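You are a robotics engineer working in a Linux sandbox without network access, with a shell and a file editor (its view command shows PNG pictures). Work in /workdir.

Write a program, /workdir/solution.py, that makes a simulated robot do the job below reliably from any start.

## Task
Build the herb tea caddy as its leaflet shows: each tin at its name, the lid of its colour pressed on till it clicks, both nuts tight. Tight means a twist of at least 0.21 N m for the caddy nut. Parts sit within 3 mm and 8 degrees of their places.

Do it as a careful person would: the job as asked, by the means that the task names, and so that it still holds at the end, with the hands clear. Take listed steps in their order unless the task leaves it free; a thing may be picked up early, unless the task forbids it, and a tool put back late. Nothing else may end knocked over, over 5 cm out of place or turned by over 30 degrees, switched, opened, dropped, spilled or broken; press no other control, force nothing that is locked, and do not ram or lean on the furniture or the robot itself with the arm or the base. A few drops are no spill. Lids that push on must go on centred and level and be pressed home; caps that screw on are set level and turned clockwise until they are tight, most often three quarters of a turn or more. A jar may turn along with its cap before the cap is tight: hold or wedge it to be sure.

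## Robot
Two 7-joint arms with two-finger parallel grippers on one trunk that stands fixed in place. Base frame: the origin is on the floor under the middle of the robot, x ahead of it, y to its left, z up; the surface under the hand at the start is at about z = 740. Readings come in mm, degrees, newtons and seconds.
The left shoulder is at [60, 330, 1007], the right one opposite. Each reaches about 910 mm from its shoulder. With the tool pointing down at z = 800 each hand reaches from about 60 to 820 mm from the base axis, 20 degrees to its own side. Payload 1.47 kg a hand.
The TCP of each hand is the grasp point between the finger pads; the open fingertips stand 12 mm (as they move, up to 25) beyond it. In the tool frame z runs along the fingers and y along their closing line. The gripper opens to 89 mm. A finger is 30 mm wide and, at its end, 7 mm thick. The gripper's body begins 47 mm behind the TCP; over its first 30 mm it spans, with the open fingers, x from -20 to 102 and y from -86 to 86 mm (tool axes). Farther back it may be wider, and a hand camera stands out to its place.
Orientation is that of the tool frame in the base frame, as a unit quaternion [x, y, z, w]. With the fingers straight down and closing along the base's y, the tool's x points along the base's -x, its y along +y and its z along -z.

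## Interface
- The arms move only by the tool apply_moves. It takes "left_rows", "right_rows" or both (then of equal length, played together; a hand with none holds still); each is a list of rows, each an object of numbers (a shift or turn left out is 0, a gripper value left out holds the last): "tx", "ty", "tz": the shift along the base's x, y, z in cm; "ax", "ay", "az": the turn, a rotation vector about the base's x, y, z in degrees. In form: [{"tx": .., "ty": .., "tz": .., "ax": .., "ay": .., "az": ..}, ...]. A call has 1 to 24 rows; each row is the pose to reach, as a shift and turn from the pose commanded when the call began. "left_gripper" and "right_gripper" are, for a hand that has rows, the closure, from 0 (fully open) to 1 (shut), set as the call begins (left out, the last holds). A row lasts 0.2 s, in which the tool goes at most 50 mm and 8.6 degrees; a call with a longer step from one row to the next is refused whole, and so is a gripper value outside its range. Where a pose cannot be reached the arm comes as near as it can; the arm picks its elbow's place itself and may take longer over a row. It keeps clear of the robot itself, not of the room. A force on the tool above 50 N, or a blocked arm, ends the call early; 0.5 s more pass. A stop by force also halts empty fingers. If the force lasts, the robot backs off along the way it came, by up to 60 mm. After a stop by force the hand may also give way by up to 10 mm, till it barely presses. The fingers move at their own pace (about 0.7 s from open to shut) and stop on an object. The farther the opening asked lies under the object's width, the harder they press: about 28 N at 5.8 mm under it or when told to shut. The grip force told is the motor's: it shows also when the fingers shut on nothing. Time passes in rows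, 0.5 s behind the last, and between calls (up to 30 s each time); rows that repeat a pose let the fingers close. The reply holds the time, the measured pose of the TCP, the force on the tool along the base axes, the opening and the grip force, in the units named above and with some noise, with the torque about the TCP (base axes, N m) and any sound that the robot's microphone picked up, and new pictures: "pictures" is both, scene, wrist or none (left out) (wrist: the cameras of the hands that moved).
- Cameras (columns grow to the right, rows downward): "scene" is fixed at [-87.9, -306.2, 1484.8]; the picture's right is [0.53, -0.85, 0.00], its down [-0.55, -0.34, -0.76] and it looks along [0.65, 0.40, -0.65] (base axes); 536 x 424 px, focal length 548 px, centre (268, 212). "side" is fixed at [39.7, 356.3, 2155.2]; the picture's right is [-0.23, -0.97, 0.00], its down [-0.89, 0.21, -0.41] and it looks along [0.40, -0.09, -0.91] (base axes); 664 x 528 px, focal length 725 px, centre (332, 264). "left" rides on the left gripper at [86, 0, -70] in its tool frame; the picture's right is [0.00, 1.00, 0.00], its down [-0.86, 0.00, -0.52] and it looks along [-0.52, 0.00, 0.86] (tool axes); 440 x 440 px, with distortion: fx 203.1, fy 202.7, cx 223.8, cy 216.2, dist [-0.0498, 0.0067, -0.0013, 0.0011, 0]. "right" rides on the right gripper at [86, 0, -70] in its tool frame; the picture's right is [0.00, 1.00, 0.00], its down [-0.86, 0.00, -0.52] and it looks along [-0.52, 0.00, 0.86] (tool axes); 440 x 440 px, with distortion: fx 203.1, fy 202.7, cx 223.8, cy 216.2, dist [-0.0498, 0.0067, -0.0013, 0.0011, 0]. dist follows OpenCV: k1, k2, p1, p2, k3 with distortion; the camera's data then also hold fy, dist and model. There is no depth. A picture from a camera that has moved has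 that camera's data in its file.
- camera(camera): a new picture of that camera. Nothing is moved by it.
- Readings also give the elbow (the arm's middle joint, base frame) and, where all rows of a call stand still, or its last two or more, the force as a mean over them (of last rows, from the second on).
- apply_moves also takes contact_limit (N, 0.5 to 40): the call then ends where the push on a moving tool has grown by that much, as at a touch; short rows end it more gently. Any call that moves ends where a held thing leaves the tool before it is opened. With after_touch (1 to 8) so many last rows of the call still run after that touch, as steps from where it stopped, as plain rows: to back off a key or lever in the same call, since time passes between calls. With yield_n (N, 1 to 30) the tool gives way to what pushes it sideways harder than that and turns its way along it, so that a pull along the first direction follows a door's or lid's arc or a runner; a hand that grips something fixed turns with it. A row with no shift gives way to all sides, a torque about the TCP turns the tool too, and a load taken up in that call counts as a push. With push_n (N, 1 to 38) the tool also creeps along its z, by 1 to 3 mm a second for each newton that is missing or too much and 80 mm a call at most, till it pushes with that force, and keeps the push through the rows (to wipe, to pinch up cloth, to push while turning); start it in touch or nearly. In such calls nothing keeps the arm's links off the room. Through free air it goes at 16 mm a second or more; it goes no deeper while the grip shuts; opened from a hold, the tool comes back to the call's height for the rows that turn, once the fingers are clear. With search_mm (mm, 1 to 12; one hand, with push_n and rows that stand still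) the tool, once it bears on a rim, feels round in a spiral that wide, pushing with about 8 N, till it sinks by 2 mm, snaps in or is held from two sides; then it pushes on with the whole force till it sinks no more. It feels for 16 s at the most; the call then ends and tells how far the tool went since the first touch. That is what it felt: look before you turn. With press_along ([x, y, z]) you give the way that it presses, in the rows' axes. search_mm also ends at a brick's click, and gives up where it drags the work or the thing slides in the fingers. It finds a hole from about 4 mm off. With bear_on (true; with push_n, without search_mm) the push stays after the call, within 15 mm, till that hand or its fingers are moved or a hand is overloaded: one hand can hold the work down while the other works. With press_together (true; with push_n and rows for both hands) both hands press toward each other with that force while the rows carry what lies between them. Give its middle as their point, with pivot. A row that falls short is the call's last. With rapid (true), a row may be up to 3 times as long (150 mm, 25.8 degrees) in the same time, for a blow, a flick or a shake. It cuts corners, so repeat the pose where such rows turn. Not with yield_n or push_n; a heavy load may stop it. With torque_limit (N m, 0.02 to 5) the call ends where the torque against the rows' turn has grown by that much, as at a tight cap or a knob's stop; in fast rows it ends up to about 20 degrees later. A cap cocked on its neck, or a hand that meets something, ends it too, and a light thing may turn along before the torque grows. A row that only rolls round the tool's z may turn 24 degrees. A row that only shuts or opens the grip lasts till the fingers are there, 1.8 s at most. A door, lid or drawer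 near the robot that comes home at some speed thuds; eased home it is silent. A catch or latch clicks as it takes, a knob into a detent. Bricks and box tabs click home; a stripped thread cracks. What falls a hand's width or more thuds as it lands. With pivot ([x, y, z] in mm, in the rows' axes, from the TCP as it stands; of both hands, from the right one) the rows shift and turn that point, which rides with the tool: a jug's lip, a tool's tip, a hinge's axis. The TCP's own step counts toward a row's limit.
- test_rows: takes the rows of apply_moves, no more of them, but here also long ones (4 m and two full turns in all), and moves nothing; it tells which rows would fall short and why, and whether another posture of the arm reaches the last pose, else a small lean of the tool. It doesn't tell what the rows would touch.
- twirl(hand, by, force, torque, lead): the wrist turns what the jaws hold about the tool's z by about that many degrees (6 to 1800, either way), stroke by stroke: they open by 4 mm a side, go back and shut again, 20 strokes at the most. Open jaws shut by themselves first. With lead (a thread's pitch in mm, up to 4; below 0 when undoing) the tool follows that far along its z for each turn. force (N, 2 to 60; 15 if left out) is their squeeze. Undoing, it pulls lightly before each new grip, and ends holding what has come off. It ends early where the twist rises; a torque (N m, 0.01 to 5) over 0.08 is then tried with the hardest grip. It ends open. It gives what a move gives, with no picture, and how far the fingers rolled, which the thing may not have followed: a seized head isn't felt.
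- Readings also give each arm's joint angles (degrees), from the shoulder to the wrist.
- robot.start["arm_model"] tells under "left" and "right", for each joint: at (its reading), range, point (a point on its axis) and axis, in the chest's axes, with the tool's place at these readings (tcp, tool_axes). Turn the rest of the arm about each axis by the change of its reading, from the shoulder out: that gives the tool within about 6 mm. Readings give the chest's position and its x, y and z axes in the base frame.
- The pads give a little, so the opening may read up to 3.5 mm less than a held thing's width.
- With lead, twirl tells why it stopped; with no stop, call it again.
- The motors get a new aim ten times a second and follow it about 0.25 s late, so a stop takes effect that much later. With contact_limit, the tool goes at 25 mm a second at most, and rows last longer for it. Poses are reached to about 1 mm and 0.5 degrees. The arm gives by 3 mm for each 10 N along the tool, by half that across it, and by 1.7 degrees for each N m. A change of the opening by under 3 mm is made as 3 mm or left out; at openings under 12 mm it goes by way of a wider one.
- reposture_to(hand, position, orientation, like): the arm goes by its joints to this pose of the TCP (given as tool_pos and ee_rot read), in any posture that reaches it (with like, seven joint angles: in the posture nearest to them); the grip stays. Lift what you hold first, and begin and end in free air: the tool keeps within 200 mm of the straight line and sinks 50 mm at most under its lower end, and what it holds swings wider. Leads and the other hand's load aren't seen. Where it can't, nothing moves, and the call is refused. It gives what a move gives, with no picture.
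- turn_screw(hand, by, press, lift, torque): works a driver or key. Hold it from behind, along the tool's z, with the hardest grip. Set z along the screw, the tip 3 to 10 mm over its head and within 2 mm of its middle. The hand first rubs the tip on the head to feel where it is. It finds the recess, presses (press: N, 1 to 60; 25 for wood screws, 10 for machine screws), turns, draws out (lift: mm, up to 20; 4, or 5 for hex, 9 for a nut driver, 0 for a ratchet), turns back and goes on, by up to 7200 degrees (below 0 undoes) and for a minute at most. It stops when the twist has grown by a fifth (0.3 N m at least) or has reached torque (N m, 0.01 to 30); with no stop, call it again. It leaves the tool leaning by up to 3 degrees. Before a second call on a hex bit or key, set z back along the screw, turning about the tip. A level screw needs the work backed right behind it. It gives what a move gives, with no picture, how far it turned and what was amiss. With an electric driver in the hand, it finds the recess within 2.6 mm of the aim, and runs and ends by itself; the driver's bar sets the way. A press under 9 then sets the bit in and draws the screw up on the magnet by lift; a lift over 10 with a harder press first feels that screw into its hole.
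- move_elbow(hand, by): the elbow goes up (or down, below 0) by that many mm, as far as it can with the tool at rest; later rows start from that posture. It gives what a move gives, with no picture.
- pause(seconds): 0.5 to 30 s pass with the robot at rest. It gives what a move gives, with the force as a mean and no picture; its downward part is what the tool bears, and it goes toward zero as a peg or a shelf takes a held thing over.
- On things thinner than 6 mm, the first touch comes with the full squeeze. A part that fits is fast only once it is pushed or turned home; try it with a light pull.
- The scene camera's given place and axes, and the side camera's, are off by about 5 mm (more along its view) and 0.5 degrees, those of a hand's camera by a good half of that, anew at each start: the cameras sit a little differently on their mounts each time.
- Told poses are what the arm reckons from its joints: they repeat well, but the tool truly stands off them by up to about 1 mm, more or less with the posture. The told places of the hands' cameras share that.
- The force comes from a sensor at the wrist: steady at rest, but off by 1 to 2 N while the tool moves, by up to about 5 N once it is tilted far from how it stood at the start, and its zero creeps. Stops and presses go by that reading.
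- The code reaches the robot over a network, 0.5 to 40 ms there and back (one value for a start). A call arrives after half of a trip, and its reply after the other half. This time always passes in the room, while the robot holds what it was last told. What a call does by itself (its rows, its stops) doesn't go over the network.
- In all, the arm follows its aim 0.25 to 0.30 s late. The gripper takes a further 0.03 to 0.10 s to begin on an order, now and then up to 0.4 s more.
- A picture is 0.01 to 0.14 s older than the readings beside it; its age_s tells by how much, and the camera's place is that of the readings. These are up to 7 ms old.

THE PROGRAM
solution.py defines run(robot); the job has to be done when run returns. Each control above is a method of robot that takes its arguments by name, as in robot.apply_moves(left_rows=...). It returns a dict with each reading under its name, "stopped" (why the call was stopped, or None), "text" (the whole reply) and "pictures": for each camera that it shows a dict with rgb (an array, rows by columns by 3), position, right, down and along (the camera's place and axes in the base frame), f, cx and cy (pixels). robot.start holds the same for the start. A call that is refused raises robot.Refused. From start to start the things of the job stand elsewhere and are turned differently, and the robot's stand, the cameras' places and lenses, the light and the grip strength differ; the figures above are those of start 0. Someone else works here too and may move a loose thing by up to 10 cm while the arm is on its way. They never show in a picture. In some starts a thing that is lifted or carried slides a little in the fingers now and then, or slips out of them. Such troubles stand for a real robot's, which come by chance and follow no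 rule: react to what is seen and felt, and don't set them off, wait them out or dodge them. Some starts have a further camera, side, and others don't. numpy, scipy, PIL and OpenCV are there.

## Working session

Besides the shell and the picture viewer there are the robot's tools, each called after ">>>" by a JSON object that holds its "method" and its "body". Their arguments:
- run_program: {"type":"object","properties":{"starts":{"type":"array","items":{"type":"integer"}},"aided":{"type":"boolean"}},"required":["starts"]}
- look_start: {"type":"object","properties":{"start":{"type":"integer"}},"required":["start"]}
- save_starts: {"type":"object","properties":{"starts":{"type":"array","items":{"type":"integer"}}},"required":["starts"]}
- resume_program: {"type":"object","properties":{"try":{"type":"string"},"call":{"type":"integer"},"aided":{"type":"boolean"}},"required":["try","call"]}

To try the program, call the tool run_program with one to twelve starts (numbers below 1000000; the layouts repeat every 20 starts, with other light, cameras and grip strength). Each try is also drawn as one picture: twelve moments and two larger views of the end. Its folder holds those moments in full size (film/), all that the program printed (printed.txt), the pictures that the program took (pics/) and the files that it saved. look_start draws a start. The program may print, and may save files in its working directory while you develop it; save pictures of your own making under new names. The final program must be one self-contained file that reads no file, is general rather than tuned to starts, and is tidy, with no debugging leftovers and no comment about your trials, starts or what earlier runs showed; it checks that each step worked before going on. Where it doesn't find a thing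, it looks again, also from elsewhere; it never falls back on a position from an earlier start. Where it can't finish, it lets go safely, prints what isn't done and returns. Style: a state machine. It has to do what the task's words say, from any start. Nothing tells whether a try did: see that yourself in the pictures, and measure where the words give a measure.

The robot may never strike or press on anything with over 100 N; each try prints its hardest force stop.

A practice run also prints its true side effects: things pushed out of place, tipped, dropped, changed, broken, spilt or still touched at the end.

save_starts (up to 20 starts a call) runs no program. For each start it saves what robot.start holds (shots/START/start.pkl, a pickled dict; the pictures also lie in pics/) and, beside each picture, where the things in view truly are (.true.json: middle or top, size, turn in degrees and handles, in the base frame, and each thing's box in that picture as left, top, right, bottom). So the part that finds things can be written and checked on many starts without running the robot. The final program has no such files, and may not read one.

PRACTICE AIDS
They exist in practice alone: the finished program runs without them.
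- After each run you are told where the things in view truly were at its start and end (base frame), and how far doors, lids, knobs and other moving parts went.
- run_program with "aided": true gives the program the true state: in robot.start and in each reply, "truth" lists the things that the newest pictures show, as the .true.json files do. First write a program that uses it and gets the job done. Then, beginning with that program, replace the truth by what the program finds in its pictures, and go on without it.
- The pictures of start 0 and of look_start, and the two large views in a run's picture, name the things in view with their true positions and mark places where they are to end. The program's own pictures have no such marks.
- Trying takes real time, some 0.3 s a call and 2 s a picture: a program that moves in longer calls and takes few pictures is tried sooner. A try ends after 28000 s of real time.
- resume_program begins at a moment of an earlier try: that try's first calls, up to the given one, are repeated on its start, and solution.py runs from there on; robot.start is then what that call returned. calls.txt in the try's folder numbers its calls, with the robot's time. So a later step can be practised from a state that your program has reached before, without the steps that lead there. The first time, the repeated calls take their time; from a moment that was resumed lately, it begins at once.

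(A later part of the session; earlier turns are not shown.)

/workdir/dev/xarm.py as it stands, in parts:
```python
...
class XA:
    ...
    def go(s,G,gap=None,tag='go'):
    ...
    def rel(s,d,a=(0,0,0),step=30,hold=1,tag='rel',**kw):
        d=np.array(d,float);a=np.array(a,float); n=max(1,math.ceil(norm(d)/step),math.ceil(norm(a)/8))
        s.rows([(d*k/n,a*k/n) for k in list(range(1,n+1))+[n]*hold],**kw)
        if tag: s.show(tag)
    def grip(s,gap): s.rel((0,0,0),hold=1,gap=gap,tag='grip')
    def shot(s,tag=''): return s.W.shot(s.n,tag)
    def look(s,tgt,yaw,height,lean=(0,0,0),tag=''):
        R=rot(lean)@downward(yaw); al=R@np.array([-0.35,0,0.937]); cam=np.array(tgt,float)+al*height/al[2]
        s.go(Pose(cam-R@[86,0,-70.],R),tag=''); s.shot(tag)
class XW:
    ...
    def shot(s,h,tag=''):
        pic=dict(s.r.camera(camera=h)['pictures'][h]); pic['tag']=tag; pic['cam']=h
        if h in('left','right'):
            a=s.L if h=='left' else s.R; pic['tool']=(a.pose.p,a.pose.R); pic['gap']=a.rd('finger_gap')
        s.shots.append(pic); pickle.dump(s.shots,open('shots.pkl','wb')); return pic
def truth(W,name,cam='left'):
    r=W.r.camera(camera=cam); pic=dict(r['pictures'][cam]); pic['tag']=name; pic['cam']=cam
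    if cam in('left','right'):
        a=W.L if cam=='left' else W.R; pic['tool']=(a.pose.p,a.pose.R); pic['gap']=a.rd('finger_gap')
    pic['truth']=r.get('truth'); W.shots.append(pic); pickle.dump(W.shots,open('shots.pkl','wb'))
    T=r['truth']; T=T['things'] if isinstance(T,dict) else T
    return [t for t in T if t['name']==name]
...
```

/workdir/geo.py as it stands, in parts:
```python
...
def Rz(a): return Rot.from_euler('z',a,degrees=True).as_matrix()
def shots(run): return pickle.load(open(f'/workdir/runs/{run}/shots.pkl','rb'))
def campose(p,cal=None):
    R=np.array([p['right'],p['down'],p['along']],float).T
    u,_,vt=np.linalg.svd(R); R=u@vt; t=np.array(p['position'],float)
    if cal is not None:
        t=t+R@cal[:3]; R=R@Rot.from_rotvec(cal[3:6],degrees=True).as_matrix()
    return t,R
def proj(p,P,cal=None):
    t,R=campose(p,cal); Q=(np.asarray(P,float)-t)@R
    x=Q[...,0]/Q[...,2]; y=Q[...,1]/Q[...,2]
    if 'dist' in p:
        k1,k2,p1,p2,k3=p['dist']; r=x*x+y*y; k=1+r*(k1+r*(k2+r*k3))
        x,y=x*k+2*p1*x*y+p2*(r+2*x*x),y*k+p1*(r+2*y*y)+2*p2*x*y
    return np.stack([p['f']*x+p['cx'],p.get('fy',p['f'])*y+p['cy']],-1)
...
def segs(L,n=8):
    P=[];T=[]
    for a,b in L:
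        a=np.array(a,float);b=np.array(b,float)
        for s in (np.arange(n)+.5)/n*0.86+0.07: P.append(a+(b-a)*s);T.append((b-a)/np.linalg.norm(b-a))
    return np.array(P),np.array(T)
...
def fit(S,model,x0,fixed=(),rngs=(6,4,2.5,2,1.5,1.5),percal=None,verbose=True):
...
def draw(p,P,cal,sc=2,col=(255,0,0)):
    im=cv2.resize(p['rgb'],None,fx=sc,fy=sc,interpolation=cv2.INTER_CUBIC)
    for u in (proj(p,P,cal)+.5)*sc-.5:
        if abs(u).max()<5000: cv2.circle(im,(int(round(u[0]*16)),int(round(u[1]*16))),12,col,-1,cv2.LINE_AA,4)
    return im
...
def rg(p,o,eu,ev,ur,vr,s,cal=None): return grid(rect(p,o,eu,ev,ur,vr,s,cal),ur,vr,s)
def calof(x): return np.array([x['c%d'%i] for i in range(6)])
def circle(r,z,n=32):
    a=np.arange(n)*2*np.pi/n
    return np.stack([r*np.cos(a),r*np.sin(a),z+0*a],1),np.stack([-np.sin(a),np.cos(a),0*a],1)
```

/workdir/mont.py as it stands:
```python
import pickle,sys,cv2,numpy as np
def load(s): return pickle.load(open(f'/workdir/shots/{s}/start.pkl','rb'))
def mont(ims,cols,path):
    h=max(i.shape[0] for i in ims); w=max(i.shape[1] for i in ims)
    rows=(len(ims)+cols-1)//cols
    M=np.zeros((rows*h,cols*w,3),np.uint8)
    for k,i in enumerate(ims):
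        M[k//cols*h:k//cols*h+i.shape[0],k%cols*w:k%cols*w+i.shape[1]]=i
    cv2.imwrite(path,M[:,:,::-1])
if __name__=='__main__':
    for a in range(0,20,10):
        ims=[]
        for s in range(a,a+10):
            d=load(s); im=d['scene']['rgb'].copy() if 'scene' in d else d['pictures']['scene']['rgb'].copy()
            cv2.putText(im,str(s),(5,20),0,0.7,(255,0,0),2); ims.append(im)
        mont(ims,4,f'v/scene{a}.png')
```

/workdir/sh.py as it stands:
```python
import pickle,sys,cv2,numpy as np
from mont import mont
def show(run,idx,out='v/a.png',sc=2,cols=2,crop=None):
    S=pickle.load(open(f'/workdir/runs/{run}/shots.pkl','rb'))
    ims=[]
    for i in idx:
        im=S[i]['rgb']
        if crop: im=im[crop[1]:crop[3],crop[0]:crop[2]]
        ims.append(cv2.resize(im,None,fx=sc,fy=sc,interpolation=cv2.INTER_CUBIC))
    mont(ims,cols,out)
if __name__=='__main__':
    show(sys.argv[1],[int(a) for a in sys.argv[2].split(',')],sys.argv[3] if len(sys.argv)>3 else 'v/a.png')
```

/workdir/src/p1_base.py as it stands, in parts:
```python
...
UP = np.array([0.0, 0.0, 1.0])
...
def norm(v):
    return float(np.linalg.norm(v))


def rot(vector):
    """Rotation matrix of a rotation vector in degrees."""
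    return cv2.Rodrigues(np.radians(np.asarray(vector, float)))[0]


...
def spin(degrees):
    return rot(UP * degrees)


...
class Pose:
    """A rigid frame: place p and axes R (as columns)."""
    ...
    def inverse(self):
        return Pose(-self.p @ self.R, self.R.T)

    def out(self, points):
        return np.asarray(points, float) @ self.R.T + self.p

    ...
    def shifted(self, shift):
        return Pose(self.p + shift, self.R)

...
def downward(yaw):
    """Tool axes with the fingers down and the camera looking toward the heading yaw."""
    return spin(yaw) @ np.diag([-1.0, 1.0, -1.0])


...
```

View /workdir/v/a.png

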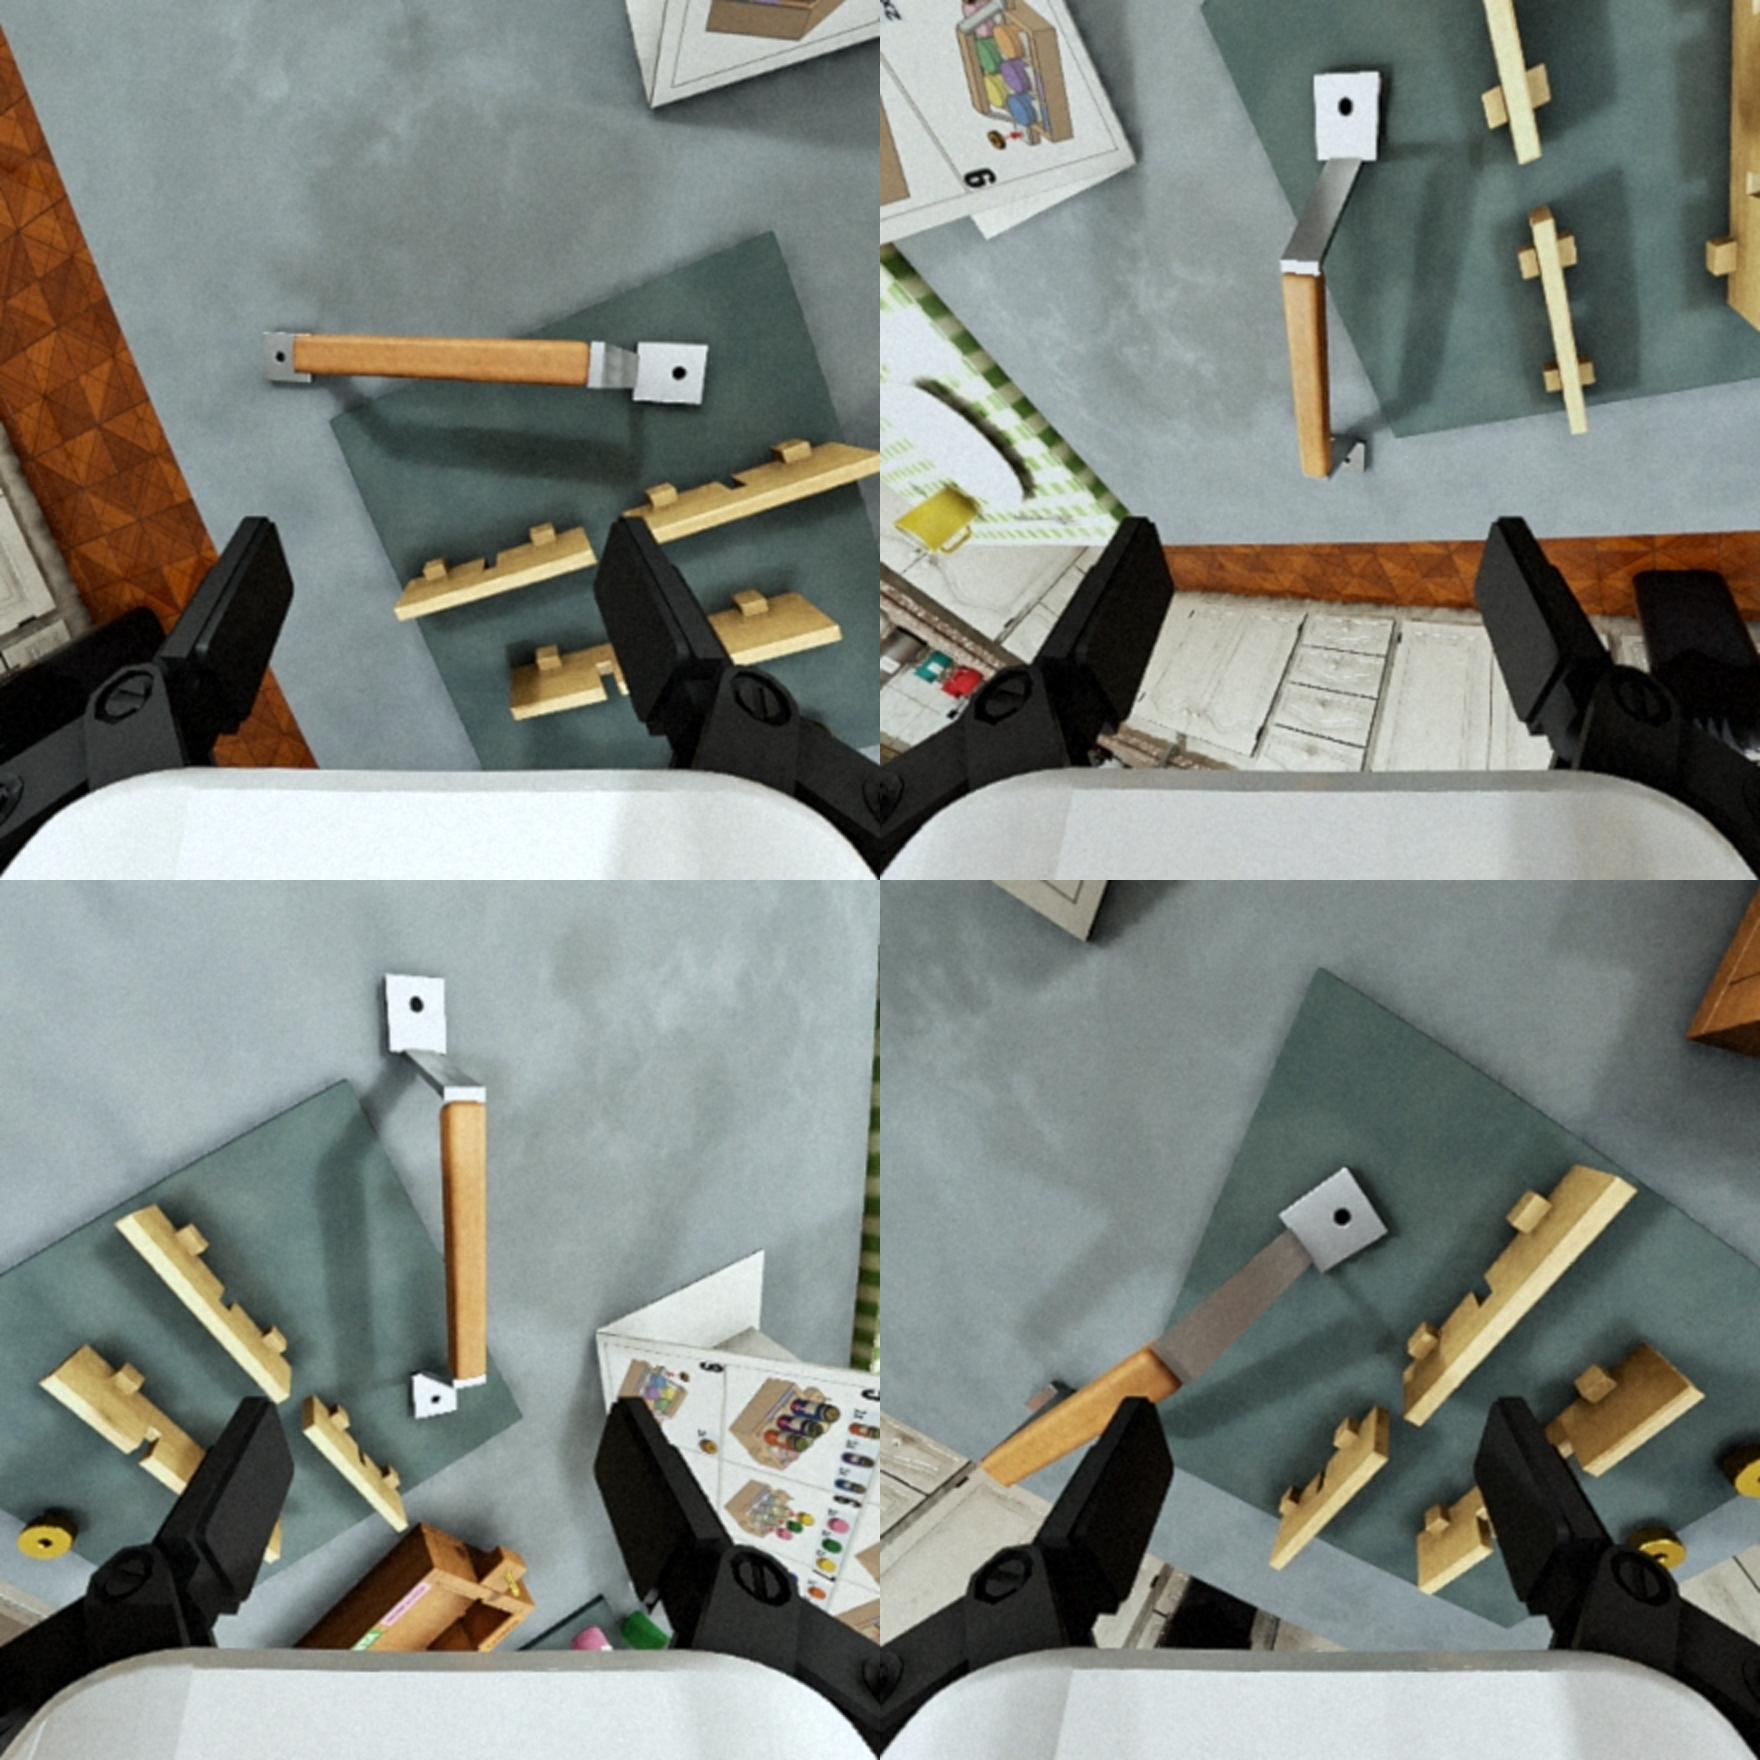

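```bash
cd /workdir && cat > dev/m6.py <<'EOF'
import sys; sys.path.insert(0,'/workdir')
from geo import *
cal=calof(pickle.load(open('cal0.pkl','rb')))
S=shots('004_start0')[19:23]
def tri(obs):
    r=least_squares(lambda X:np.concatenate([proj(S[i],X,cal)-(np.array(u)+.5)/2+.5 for i,u in obs]),[750,570,760]); return r.x,abs(r.fun).max()
h1=tri([(0,(679,373)),(1,(1345-880,106)),(2,(434,1399-880)),(3,(1342-880,1216-880))]); h2=tri([(0,(280,357)),(1,(1347-880,460)),(2,(416,1004-880))])
print(h1,h2,np.linalg.norm(h1[0]-h2[0]))
a,b=h1[0],h2[0]; o=(a+b)/2; eu=(a-b)/np.linalg.norm(a-b); ev=np.cross([0,0,1],eu); ev/=np.linalg.norm(ev); ew=np.cross(eu,ev); print(o,eu)
def model(d,cam):
    L=[];P=[];T=[]
    R=Rz(d['yaw'])@Rot.from_euler('yx',[d['pitch'],d['roll']],degrees=True).as_matrix(); c=(cam-[d['x'],d['y'],d['z']])@R
    for s in(-1,1):
        L+=[((s*d['fo'],-d['fw'],0),(s*d['fo'],d['fw'],0))]
        for t in(-1,1):
            L+=[((s*d['fi'],t*d['fw'],0),(s*d['fo'],t*d['fw'],0))]
            L+=[((s*d['l0'],t*d['lw'],0),(s*d['l1'],t*d['lw'],d['lz']))]
        n=np.array([s*1.,0,0])
    P,T=segs(L,6)
    # grip as a rounded bar: silhouette
    G=[]
    for t in(-1,1):
        cy,cz=c[1],c[2]-d['gz']; a=np.arctan2(cz,cy)+t*np.arccos(d['gw']/np.hypot(cy,cz)); n=np.array([np.cos(a),np.sin(a)])
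        q=np.sign(n)*[d['gw']-d['gr'],d['gh']-d['gr']]+n*d['gr']
        G+=[((-60,q[0],d['gz']+q[1]),(60,q[0],d['gz']+q[1]))]
    p,t=segs(G,12); P=np.vstack([P,p]);T=np.vstack([T,t])
    for s in(-1,1):
        p,t=circle(d['hr'],0,10); P=np.vstack([P,p+[s*d['hu'],0,0]]);T=np.vstack([T,t])
    return P@R.T+[d['x'],d['y'],d['z']],T@R.T,np.ones(len(P),bool)
x0=dict({'c%d'%i:cal[i] for i in range(6)},x=o[0],y=o[1],z=o[2],yaw=np.degrees(np.arctan2(eu[1],eu[0])),pitch=-np.degrees(np.arcsin(eu[2])),roll=0,fo=136,fi=100,fw=16,l0=100,l1=70,lw=9,lz=72,gz=72,gw=9,gh=7,gr=4,hr=3.5,hu=122)
fx=['c%d'%i for i in range(6)]+['fi','l0','lz']
x=fit(S,model,x0,fx+['gr'],(5,4,3,2,1.5,1.5))
ims=[draw(p,model(x,campose(p,cal)[0])[0],cal) for p in S]
mont(ims,2,'v/b.png')
ims=[rg(S[i],o,eu,ew,(-145,145),(-15,90),3,cal) for i in (0,1,2,3)]
mont(ims,2,'v/a.png')
EOF
python dev/m6.py
```

```text
(array([699.  , 457.78, 756.85]), np.float64(0.5397861960715034)) (array([799.29, 682.58, 745.88]), np.float64(0.38628468013382644)) 246.40782945491213
[749.15 570.18 751.36] [-0.41 -0.91  0.04]
x=749.36 y=570.00 z=751.80 yaw=-113.98 pitch=-2.37 roll=0.86 fo=135.91 fw=15.92 l1=72.09 lw=8.55 gz=70.52 gw=9.06 gh=6.81 hr=3.05 hu=122.62
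med 0.207 [0.29, 0.16, 0.15, 0.55]
```

View /workdir/v/b.png

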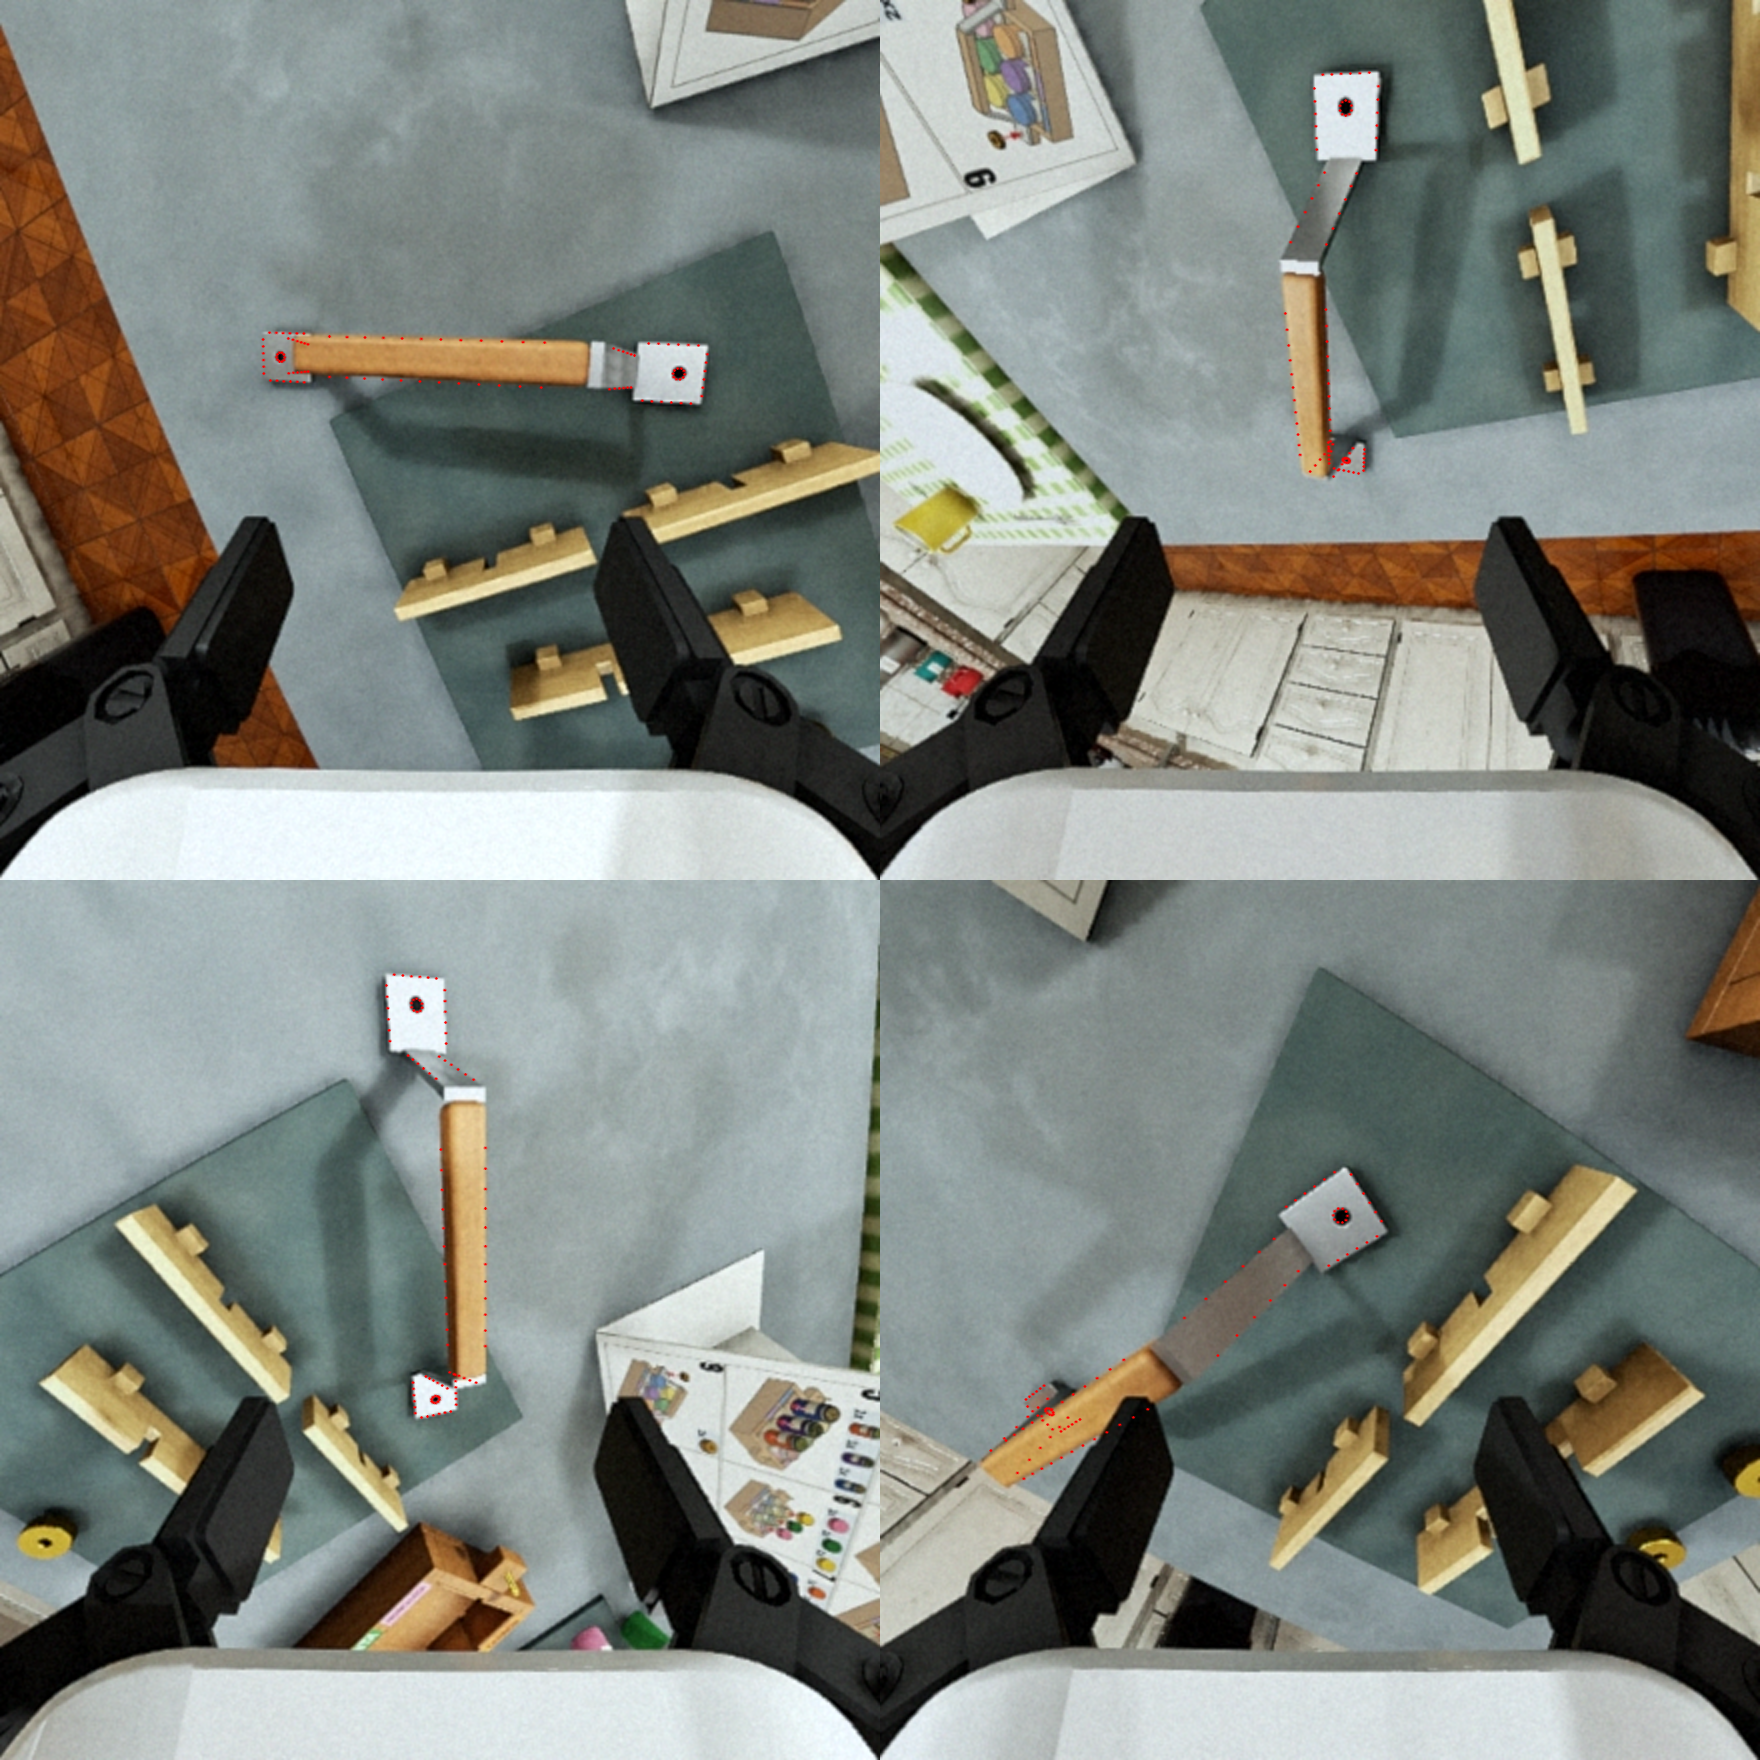

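```bash
cd /workdir && python -c "
import pickle,numpy as np
T=pickle.load(open('truth.pkl','rb'))
for s in range(20):
    o=[]
    for n in('caddy handle','herb caddy box'):
        for t in T[s]:
            if t['name']==n:
                c=np.array(t['centre']); d=c[:2]-[60,330]; az=np.degrees(np.arctan2(d[1],d[0])); e=np.array([np.cos(np.radians(t['yaw'])),np.sin(np.radians(t['yaw']))])
                o.append('%s c=%s yaw=%d tilt=%d r=%.0f rel=%.0f far=%.0f'%(n[-6:],c,t['yaw'],t['tilt'],np.hypot(*d),(t['yaw']-az+90)%180-90,max(np.hypot(*(d+122*e)),np.hypot(*(d-122*e)))))
    print(s,' | '.join(o))
"
cat > dev/e7.py <<'EOF'
def run(robot):
    W=XW(robot); L,R=W.L,W.R
    L.rel((0,0,60),tag='')
    t=truth(W,'herb caddy box')[0]; print(t)
    B=Pose(np.array(t['centre'])*[1,1,0]+[.3,.5,0],spin(t['yaw']+.3))
    for yw in(198,288,108): L.look(B.p+[0,0,789],yw,190,tag='box')
    H=Pose([749.4,570,751.8],spin(66)@rot([0,2.4,0]))
    Rl=H.R@rot([0,-8,0])@downward(0)
    g=H.out([0,0,70.5]); G=Pose(g-Rl[:,2]*14,Rl)
    L.go(Pose([600,500,960],G.R),gap=44)
    L.go(G.shifted(-G.z*50)); L.shot('handle'); L.go(G); L.grip(0); L.shot('handle'); L.rel((-30,-10,60),step=15); L.shot('handle')
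    inh=G.inverse()@H
    D=Pose(B.p+[0,0,794],B.R@spin(180))@inh.inverse()
    L.go(Pose([600,450,960],G.R)); L.go(D.shifted(UP*70)); L.shot('handle'); 
    print(truth(W,'caddy handle'))
    L.go(D.shifted(UP*24)); L.shot('handle'); print(truth(W,'caddy handle'),D.p)
    L.rel((0,0,-26),step=3,contact_limit=3,tag='down'); print(truth(W,'caddy handle'))
EOF
cat src/p1_base.py dev/xarm.py dev/e7.py > solution.py
```

```text
0 handle c=[751. 571. 786.] yaw=-114 tilt=2 r=732 rel=47 far=820 | dy box c=[554. 237. 774.] yaw=18 tilt=0 r=503 rel=29 far=613
1 handle c=[702. 517. 790.] yaw=-88 tilt=0 r=669 rel=76 far=709 | dy box c=[559. 239. 774.] yaw=-166 tilt=0 r=507 rel=24 far=620
2 handle c=[789. 494. 781.] yaw=-48 tilt=0 r=747 rel=-61 far=814 | dy box c=[630. 116. 774.] yaw=15 tilt=0 r=609 rel=36 far=712
3 handle c=[722. 578. 781.] yaw=114 tilt=0 r=707 rel=-87 far=725 | dy box c=[557. 243. 774.] yaw=169 tilt=0 r=505 rel=-1 far=627
4 handle c=[713. 624. 786.] yaw=-75 tilt=2 r=716 rel=81 far=746 | dy box c=[553. 211. 774.] yaw=171 tilt=0 r=507 rel=5 far=629
5 handle c=[698. 509. 790.] yaw=-90 tilt=0 r=663 rel=74 far=705 | dy box c=[575. 186. 774.] yaw=153 tilt=0 r=535 rel=-11 far=655
6 handle c=[755. 587. 786.] yaw=-70 tilt=2 r=741 rel=90 far=752 | dy box c=[612. 166. 774.] yaw=-15 tilt=0 r=576 rel=2 far=698
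7 handle c=[716. 630. 790.] yaw=94 tilt=0 r=721 rel=69 far=773 | dy box c=[623. 293. 774.] yaw=-89 tilt=0 r=564 rel=-85 far=587
8 handle c=[703. 546. 786.] yaw=92 tilt=2 r=678 rel=73 far=723 | dy box c=[557. 171. 774.] yaw=-20 tilt=0 r=522 rel=-2 far=644
9 handle c=[768. 356. 786.] yaw=-97 tilt=2 r=708 rel=81 far=738 | dy box c=[624.  82. 774.] yaw=-23 tilt=0 r=616 rel=1 far=738
10 handle c=[770. 646. 786.] yaw=114 tilt=2 r=777 rel=-90 far=787 | dy box c=[630. 233. 774.] yaw=-27 tilt=0 r=578 rel=-17 far=696
11 handle c=[725. 590. 790.] yaw=-99 tilt=0 r=714 rel=60 far=783 | dy box c=[609. 261. 774.] yaw=-167 tilt=0 r=553 rel=20 far=669
12 handle c=[751. 551. 790.] yaw=-97 tilt=0 r=725 rel=65 far=784 | dy box c=[635. 218. 774.] yaw=153 tilt=0 r=586 rel=-16 far=704
13 handle c=[781. 591. 786.] yaw=-49 tilt=2 r=767 rel=-69 far=819 | dy box c=[635. 193. 774.] yaw=12 tilt=0 r=591 rel=25 far=703
14 handle c=[705. 510. 790.] yaw=-90 tilt=0 r=670 rel=74 far=712 | dy box c=[518. 206. 774.] yaw=93 tilt=0 r=474 rel=-72 far=525
15 handle c=[715. 513. 786.] yaw=-109 tilt=2 r=680 rel=55 far=756 | dy box c=[559. 102. 774.] yaw=74 tilt=0 r=549 rel=-81 far=579
16 handle c=[628. 563. 786.] yaw=92 tilt=2 r=614 rel=70 far=666 | dy box c=[628. 204. 774.] yaw=-91 tilt=0 r=582 rel=-78 far=618
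17 handle c=[697. 593. 786.] yaw=73 tilt=2 r=689 rel=51 far=772 | dy box c=[521. 200. 774.] yaw=-124 tilt=0 r=479 rel=72 far=530
18 handle c=[705. 610. 790.] yaw=-90 tilt=0 r=703 rel=67 far=760 | dy box c=[584. 327. 774.] yaw=-17 tilt=0 r=524 rel=-17 far=642
19 handle c=[702. 505. 790.] yaw=-91 tilt=0 r=665 rel=74 far=709 | dy box c=[597. 201. 774.] yaw=-90 tilt=0 r=552 rel=-76 far=593
```

>>> {"method": "resume_program", "body": {"try": "009_start0", "call": 152, "aided": true}}

```text
start 0: the program ran to its end; ended at 293 s after 27 calls; force stops 0; side effects: caddy handle is still touched; picture: runs/010_start0/film.png
truly, at the start (base frame, mm): herb caddy box middle [554.0, 237.0, 774.0], turned 18.0 degrees; long divider middle [547.0, 523.0, 767.0], turned -89.0 degrees; cross divider middle [626.0, 596.0, 767.0], turned -89.0 degrees; cross divider middle [628.0, 452.0, 767.0], turned -89.0 degrees; chamomile tin middle [705.0, -182.0, 779.0], turned -90.0 degrees; mint tin middle [769.0, -91.0, 774.0], turned 3.0 degrees; horchata tin middle [695.0, -31.0, 779.0], turned 87.0 degrees; aniseed tin middle [620.0, -254.0, 770.0], turned -97.0 degrees; guayusa tin middle [623.0, -100.0, 779.0], turned -90.0 degrees; verbena tin middle [608.0, 13.0, 779.0], turned 14.0 degrees; caddy handle middle [751.0, 571.0, 786.0], turned -114.0 degrees; yellow tin lid middle [471.0, -243.0, 753.0], turned -107.0 degrees; green tin lid middle [465.0, -100.0, 756.0], turned -90.0 degrees; pink tin lid middle [465.0, -18.0, 756.0], turned -90.0 degrees; blue tin lid middle [543.0, -182.0, 756.0], turned -90.0 degrees; purple tin lid middle [543.0, -100.0, 756.0], turned -90.0 degrees
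truly, at the end (base frame, mm): herb caddy box middle [554.0, 237.0, 774.0], turned 18.0 degrees; long divider middle [555.0, 238.0, 770.0], turned 18.0 degrees; cross divider middle [526.0, 228.0, 770.0], turned -72.0 degrees; cross divider middle [583.0, 247.0, 770.0], turned -72.0 degrees; chamomile tin middle [705.0, -182.0, 779.0], turned -90.0 degrees; mint tin middle [769.0, -91.0, 774.0], turned 3.0 degrees; horchata tin middle [695.0, -31.0, 779.0], turned 87.0 degrees; aniseed tin middle [620.0, -254.0, 770.0], turned -97.0 degrees; guayusa tin middle [565.0, 210.0, 782.0], turned -92.0 degrees; verbena tin middle [621.0, 228.0, 782.0], turned 14.0 degrees; caddy handle middle [554.0, 237.0, 831.0], turned 18.0 degrees; yellow tin lid middle [471.0, -243.0, 753.0], turned -106.0 degrees; green tin lid middle [465.0, -100.0, 756.0], turned -90.0 degrees; pink tin lid middle [465.0, -18.0, 756.0], turned -90.0 degrees; blue tin lid middle [543.0, -182.0, 756.0], turned -90.0 degrees; purple tin lid middle [565.0, 210.0, 811.0], turned -90.0 degrees
{'name': 'herb caddy box', 'centre': [554.0, 237.0, 774.0], 'size': [272.0, 148.0, 69.0], 'yaw': 18.0, 'tilt': 0, 'foot_top_z': [740.0, 809.0]}
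go err 0.8 l [599.4 500.  959.4] yaw 65.9 tilt 5.5 F [-0.1, -0.4, -0.1] T [0.05, -0.02, -0.01] gap 43.6 0.0 
go err 0.9 l [748.7 566.6 886.5] yaw 65.9 tilt 5.6 F [0.1, -0.2, -0.3] T [0.03, 0.01, -0.02] gap 43.6 0.1 
go err 0.4 l [750.1 571.8 836.3] yaw 65.9 tilt 5.6 F [0.0, -0.2, -0.1] T [0.03, 0.0, -0.01] gap 43.6 0.1 
grip l [750.1 571.8 836.1] yaw 66.4 tilt 5.6 F [0.1, 0.4, -0.1] T [0.07, 0.02, -0.04] gap 17.9 27.9 
rel l [719.7 561.4 896.1] yaw 66.3 tilt 5.8 F [-0.2, -0.2, -1.1] T [0.02, -0.03, -0.01] gap 17.9 28.2 
go err 0.9 l [600.1 449.2 960.3] yaw 65.8 tilt 5.5 F [0.3, -0.1, -1.1] T [0.01, 0.03, -0.01] gap 17.9 27.9 
go err 1.0 l [556.  238.9 947.8] yaw -161.6 tilt 7.9 F [0.1, 0.6, -0.9] T [-0.08, 0.0, 0.02] gap 17.9 28.2 
[{'name': 'caddy handle', 'centre': [554.0, 238.0, 894.0], 'size': [272.0, 32.0, 82.0], 'yaw': 18.0, 'tilt': 0, 'foot_top_z': [852.0, 936.0]}]
go err 1.4 l [555.7 237.2 903.3] yaw -161.7 tilt 7.9 F [0.3, 0.2, -1.1] T [-0.05, 0.03, 0.02] gap 17.9 27.9 
[{'name': 'caddy handle', 'centre': [554.0, 237.0, 850.0], 'size': [272.0, 32.0, 82.0], 'yaw': 18.0, 'tilt': 0, 'foot_top_z': [808.0, 891.0]}] [556.1 238.1 878.4]
down l [555.9 237.5 885. ] yaw -161.7 tilt 7.9 F [0.0, 0.4, -0.7] T [-0.06, -0.02, 0.03] gap 17.9 28.0 stopped in row 8 (left hand): TOUCH
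[{'name': 'caddy handle', 'centre': [554.0, 237.0, 831.0], 'size': [272.0, 32.0, 82.0], 'yaw': 18.0, 'tilt': 0, 'foot_top_z': [790.0, 873.0]}]
```

```bash
cd /workdir && python sh.py 010_start0 4,5,6,7,9,11 v/a.png && python -c "
import cv2
im=cv2.imread('v/a.png'); cv2.imwrite('v/a.png',cv2.resize(im,None,fx=.7,fy=.7,interpolation=cv2.INTER_AREA))"; tail -3 runs/010_start0/calls.txt
```

```text
177 290.5 s camera
178 292.7 s apply_moves
179 292.7 s camera
```

View /workdir/v/a.png

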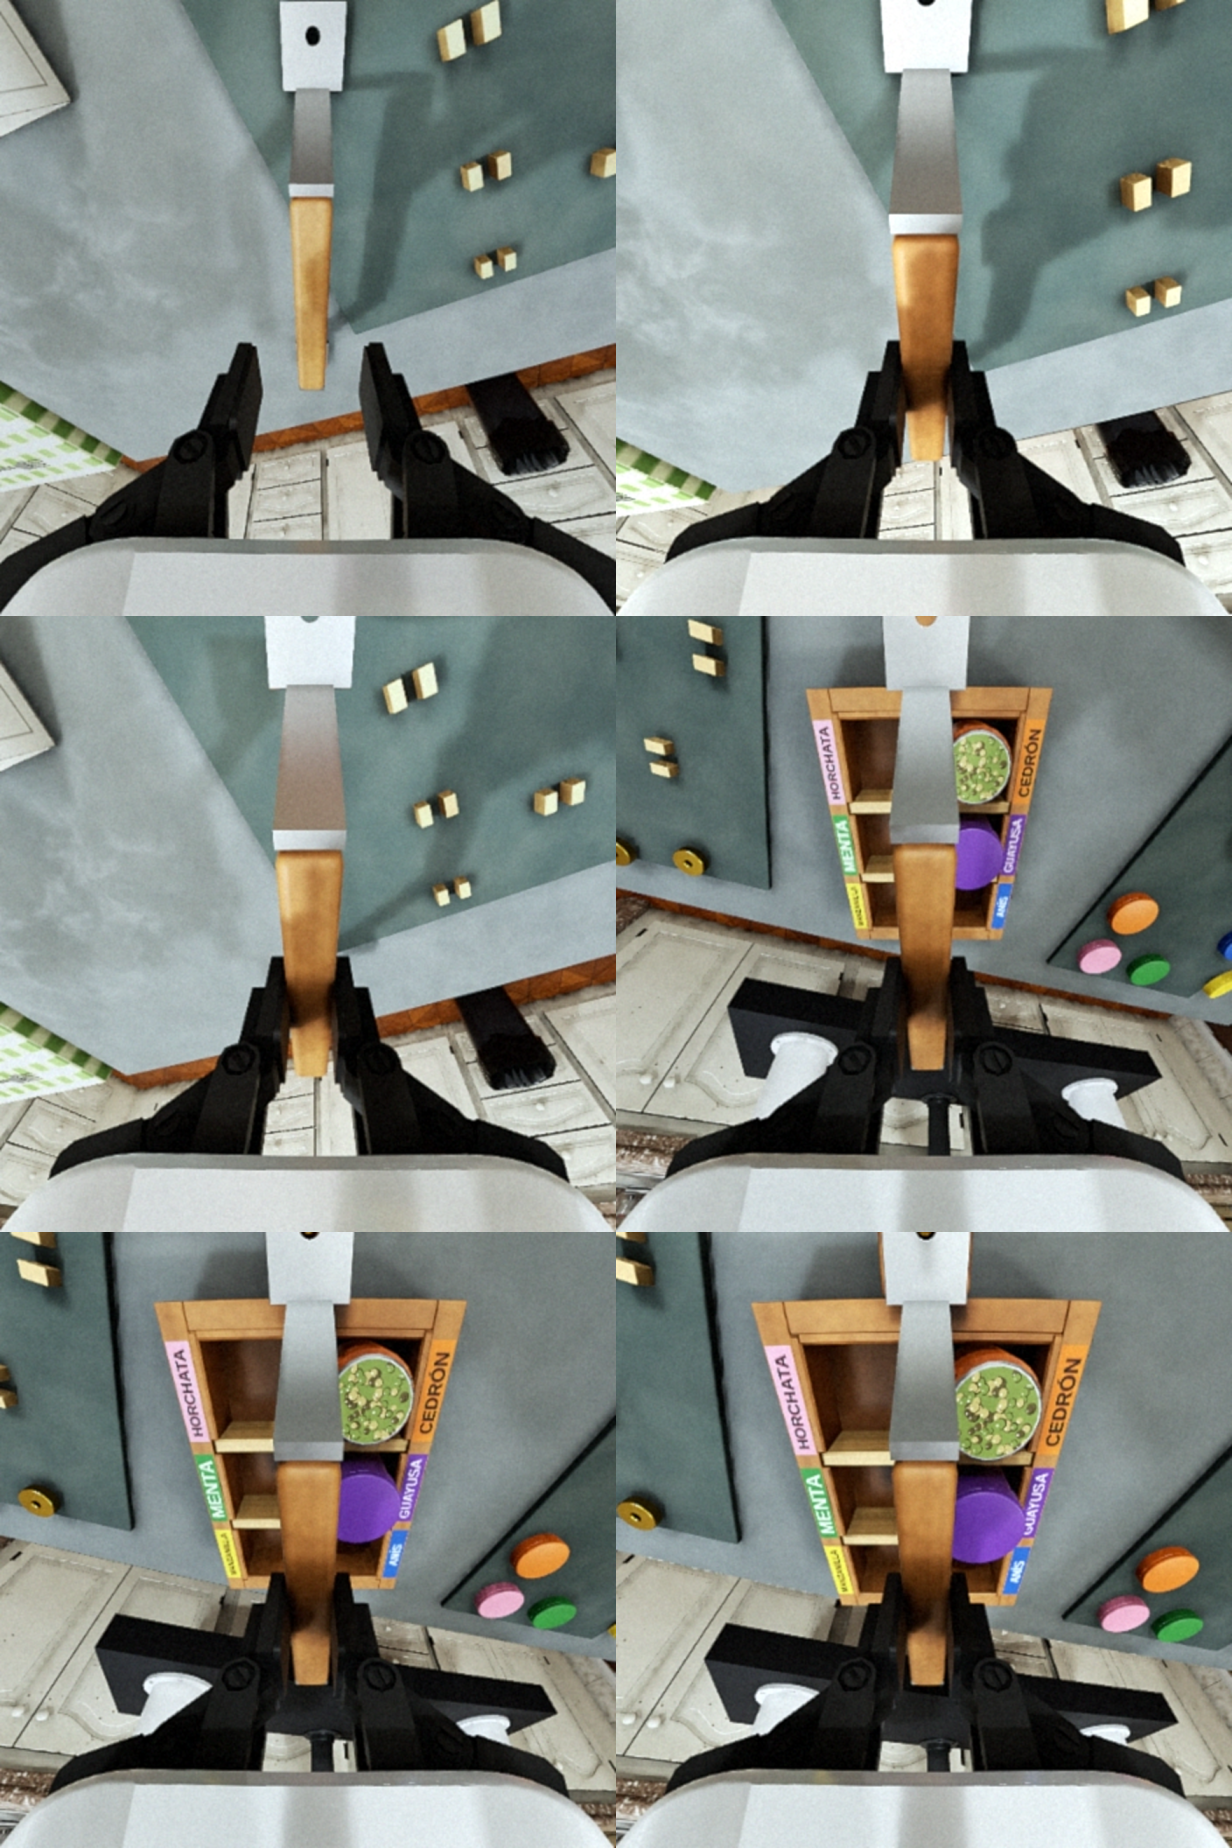

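```bash
cd /workdir && cat > dev/e8.py <<'EOF'
def run(robot):
    W=XW(robot); L,R=W.L,W.R
    L.grip(34); L.rel((0,0,50),tag='')
    B=Pose([554.3,237.5,0],spin(18.3))
    L.look(B.out([122,0,800]),198,130,tag='stud'); L.look(B.out([122,0,800]),288,170,tag='stud'); L.look(B.out([-122,0,800]),108,170,tag='stud')
    c=[454.6,452.5]
    L.go(Pose(c+[950],downward(198)),gap=44,tag=''); L.go(Pose(c+[820],downward(198))); L.shot('nut')
    L.go(Pose(c+[777],downward(198))); L.shot('nut'); L.grip(0); L.rel((0,0,40),step=20); L.shot('nut'); L.rel((0,0,130),tag='')
    S=B.out([122.5,0,0])
    L.go(Pose(S+[0,0,940],downward(198.3)),tag='');L.go(Pose(S+[0,0,845],downward(198.3))); L.shot('nut')
    L.rel((0,0,-26),step=2,contact_limit=2,tag='down'); L.shot('nut')
    print(truth(W,'caddy nut'), [t['name'] for t in W.shots[-1]['truth']])
EOF
cat src/p1_base.py dev/xarm.py dev/e8.py > solution.py; python -c "
import pickle
d=pickle.load(open('shots/0/start.pkl','rb'))
for j in d['arm_model']['left']['joints'] if isinstance(d['arm_model']['left'],dict) and 'joints' in d['arm_model']['left'] else [d['arm_model']['left']]: print(j)
print(d.keys())"
```

```text
{'at': [75.64, -23.51, -54.76, 120.12, -19.72, 74.87, -151.35], 'range': [[-175.0, 175.0], [-116.0, 118.0], [-175.0, 175.0], [-3.0, 181.0], [-175.0, 175.0], [-95.0, 178.0], [-175.0, 175.0]], 'point': [[60.0, 330.0, 0.0], [60.0, 330.0, 0.0], [31.0, 443.2, 268.7], [79.4, 426.9, 280.8], [399.0, 282.5, 261.7], [399.0, 282.5, 261.7], [465.7, 246.2, 164.7]], 'axis': [[0.0, 0.0, -1.0], [0.9688, 0.248, 0.0], [0.0989, -0.3864, -0.917], [0.3732, 0.8687, -0.3258], [-0.8475, 0.462, 0.2611], [0.4787, 0.878, 0.0], [0.0001, 0.0, 1.0]], 'slides': [False, False, False, False, False, False, False], 'tcp': [465.7, 246.2, 14.9], 'tool_axes': [[-1.0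, -0.001, 0.0001], [-0.001, 1.0, 0.0], [-0.0001, 0.0, -1.0]]}
dict_keys(['stopped', 'text', 'clock', 'left_tool_pos', 'left_ee_rot', 'left_force', 'left_wrist_torque', 'left_finger_gap', 'left_finger_force', 'left_joint angles', 'left_elbow', 'right_tool_pos', 'right_ee_rot', 'right_force', 'right_wrist_torque', 'right_finger_gap', 'right_finger_force', 'right_joint angles', 'right_elbow', 'chest position', 'chest axes', 'pictures', 'arm_model'])
```

>>> {"method": "resume_program", "body": {"try": "010_start0", "call": 179, "aided": true}}

```text
start 0: the program ran to its end; ended at 323 s after 24 calls; force stops 0; side effects: caddy nut1 is still touched; picture: runs/011_start0/film.png
truly, at the start (base frame, mm): herb caddy box middle [554.0, 237.0, 774.0], turned 18.0 degrees; long divider middle [547.0, 523.0, 767.0], turned -89.0 degrees; cross divider middle [626.0, 596.0, 767.0], turned -89.0 degrees; cross divider middle [628.0, 452.0, 767.0], turned -89.0 degrees; chamomile tin middle [705.0, -182.0, 779.0], turned -90.0 degrees; mint tin middle [769.0, -91.0, 774.0], turned 3.0 degrees; horchata tin middle [695.0, -31.0, 779.0], turned 87.0 degrees; aniseed tin middle [620.0, -254.0, 770.0], turned -97.0 degrees; guayusa tin middle [623.0, -100.0, 779.0], turned -90.0 degrees; verbena tin middle [608.0, 13.0, 779.0], turned 14.0 degrees; caddy handle middle [751.0, 571.0, 786.0], turned -114.0 degrees; yellow tin lid middle [471.0, -243.0, 753.0], turned -107.0 degrees; green tin lid middle [465.0, -100.0, 756.0], turned -90.0 degrees; pink tin lid middle [465.0, -18.0, 756.0], turned -90.0 degrees; blue tin lid middle [543.0, -182.0, 756.0], turned -90.0 degrees; purple tin lid middle [543.0, -100.0, 756.0], turned -90.0 degrees
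truly, at the end (base frame, mm): herb caddy box middle [555.0, 238.0, 774.0], turned 18.0 degrees; long divider middle [555.0, 238.0, 770.0], turned 18.0 degrees; cross divider middle [526.0, 228.0, 770.0], turned -72.0 degrees; cross divider middle [583.0, 247.0, 770.0], turned -72.0 degrees; chamomile tin middle [705.0, -182.0, 779.0], turned -90.0 degrees; mint tin middle [769.0, -91.0, 774.0], turned 3.0 degrees; horchata tin middle [695.0, -31.0, 779.0], turned 87.0 degrees; aniseed tin middle [620.0, -254.0, 770.0], turned -97.0 degrees; guayusa tin middle [565.0, 210.0, 782.0], turned -92.0 degrees; verbena tin middle [621.0, 229.0, 782.0], turned 14.0 degrees; caddy handle middle [554.0, 238.0, 831.0], turned 18.0 degrees; yellow tin lid middle [471.0, -243.0, 753.0], turned -106.0 degrees; green tin lid middle [465.0, -100.0, 756.0], turned -90.0 degrees; pink tin lid middle [465.0, -18.0, 756.0], turned -90.0 degrees; blue tin lid middle [543.0, -182.0, 756.0], turned -90.0 degrees; purple tin lid middle [565.0, 210.0, 811.0], turned -90.0 degrees
grip l [556.3 237.5 880.6] yaw -161.7 tilt 7.8 F [0.2, 0.2, -0.1] T [-0.04, 0.01, 0.02] gap 34.5 0.1 
go err 0.9 l [455.5 452.5 819.9] yaw -162.1 tilt 0.2 F [0.2, -0.1, 0.2] T [0.01, 0.01, 0.0] gap 44.5 0.1 
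go err 0.9 l [454.3 451.8 777.4] yaw -161.9 tilt 0.3 F [-0.1, 0.0, 0.2] T [-0.01, -0.01, 0.0] gap 44.5 0.0 
grip l [454.2 451.8 777.4] yaw -161.9 tilt 0.3 F [0.0, 0.0, 0.2] T [-0.02, 0.0, 0.0] gap 26.8 28.0 
rel l [454.2 452.  817.4] yaw -162.1 tilt 0.4 F [0.1, 0.0, -0.4] T [-0.01, 0.01, 0.0] gap 26.8 28.2 
go err 0.5 l [670.5 276.4 844.7] yaw -161.7 tilt 0.1 F [0.1, 0.1, -0.3] T [-0.02, 0.01, 0.0] gap 26.8 27.8 
down l [670.7 276.1 830.4] yaw -161.7 tilt 0.1 F [0.1, -0.2, 0.3] T [0.01, 0.03, -0.01] gap 26.8 28.0 stopped in row 9 (left hand): TOUCH
[] ['herb caddy box', 'long divider', 'cross divider', 'cross divider', 'chamomile tin', 'mint tin', 'horchata tin', 'aniseed tin', 'guayusa tin', 'verbena tin', 'caddy handle', 'yellow tin lid', 'green tin lid', 'pink tin lid', 'blue tin lid', 'purple tin lid']
```

```bash
cd /workdir && python sh.py 011_start0 0,1,2,3,4,5,6,7 v/a.png && python -c "
import cv2,pickle
from mont import mont
S=pickle.load(open('runs/011_start0/shots.pkl','rb'))
mont([cv2.resize(p['rgb'][40:340,70:370],None,fx=1.7,fy=1.7,interpolation=cv2.INTER_CUBIC) for p in S[:9]],3,'v/a.png')"; tail -3 runs/011_start0/calls.txt
```

```text
201 322.7 s apply_moves
202 322.7 s camera
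203 322.7 s camera
```

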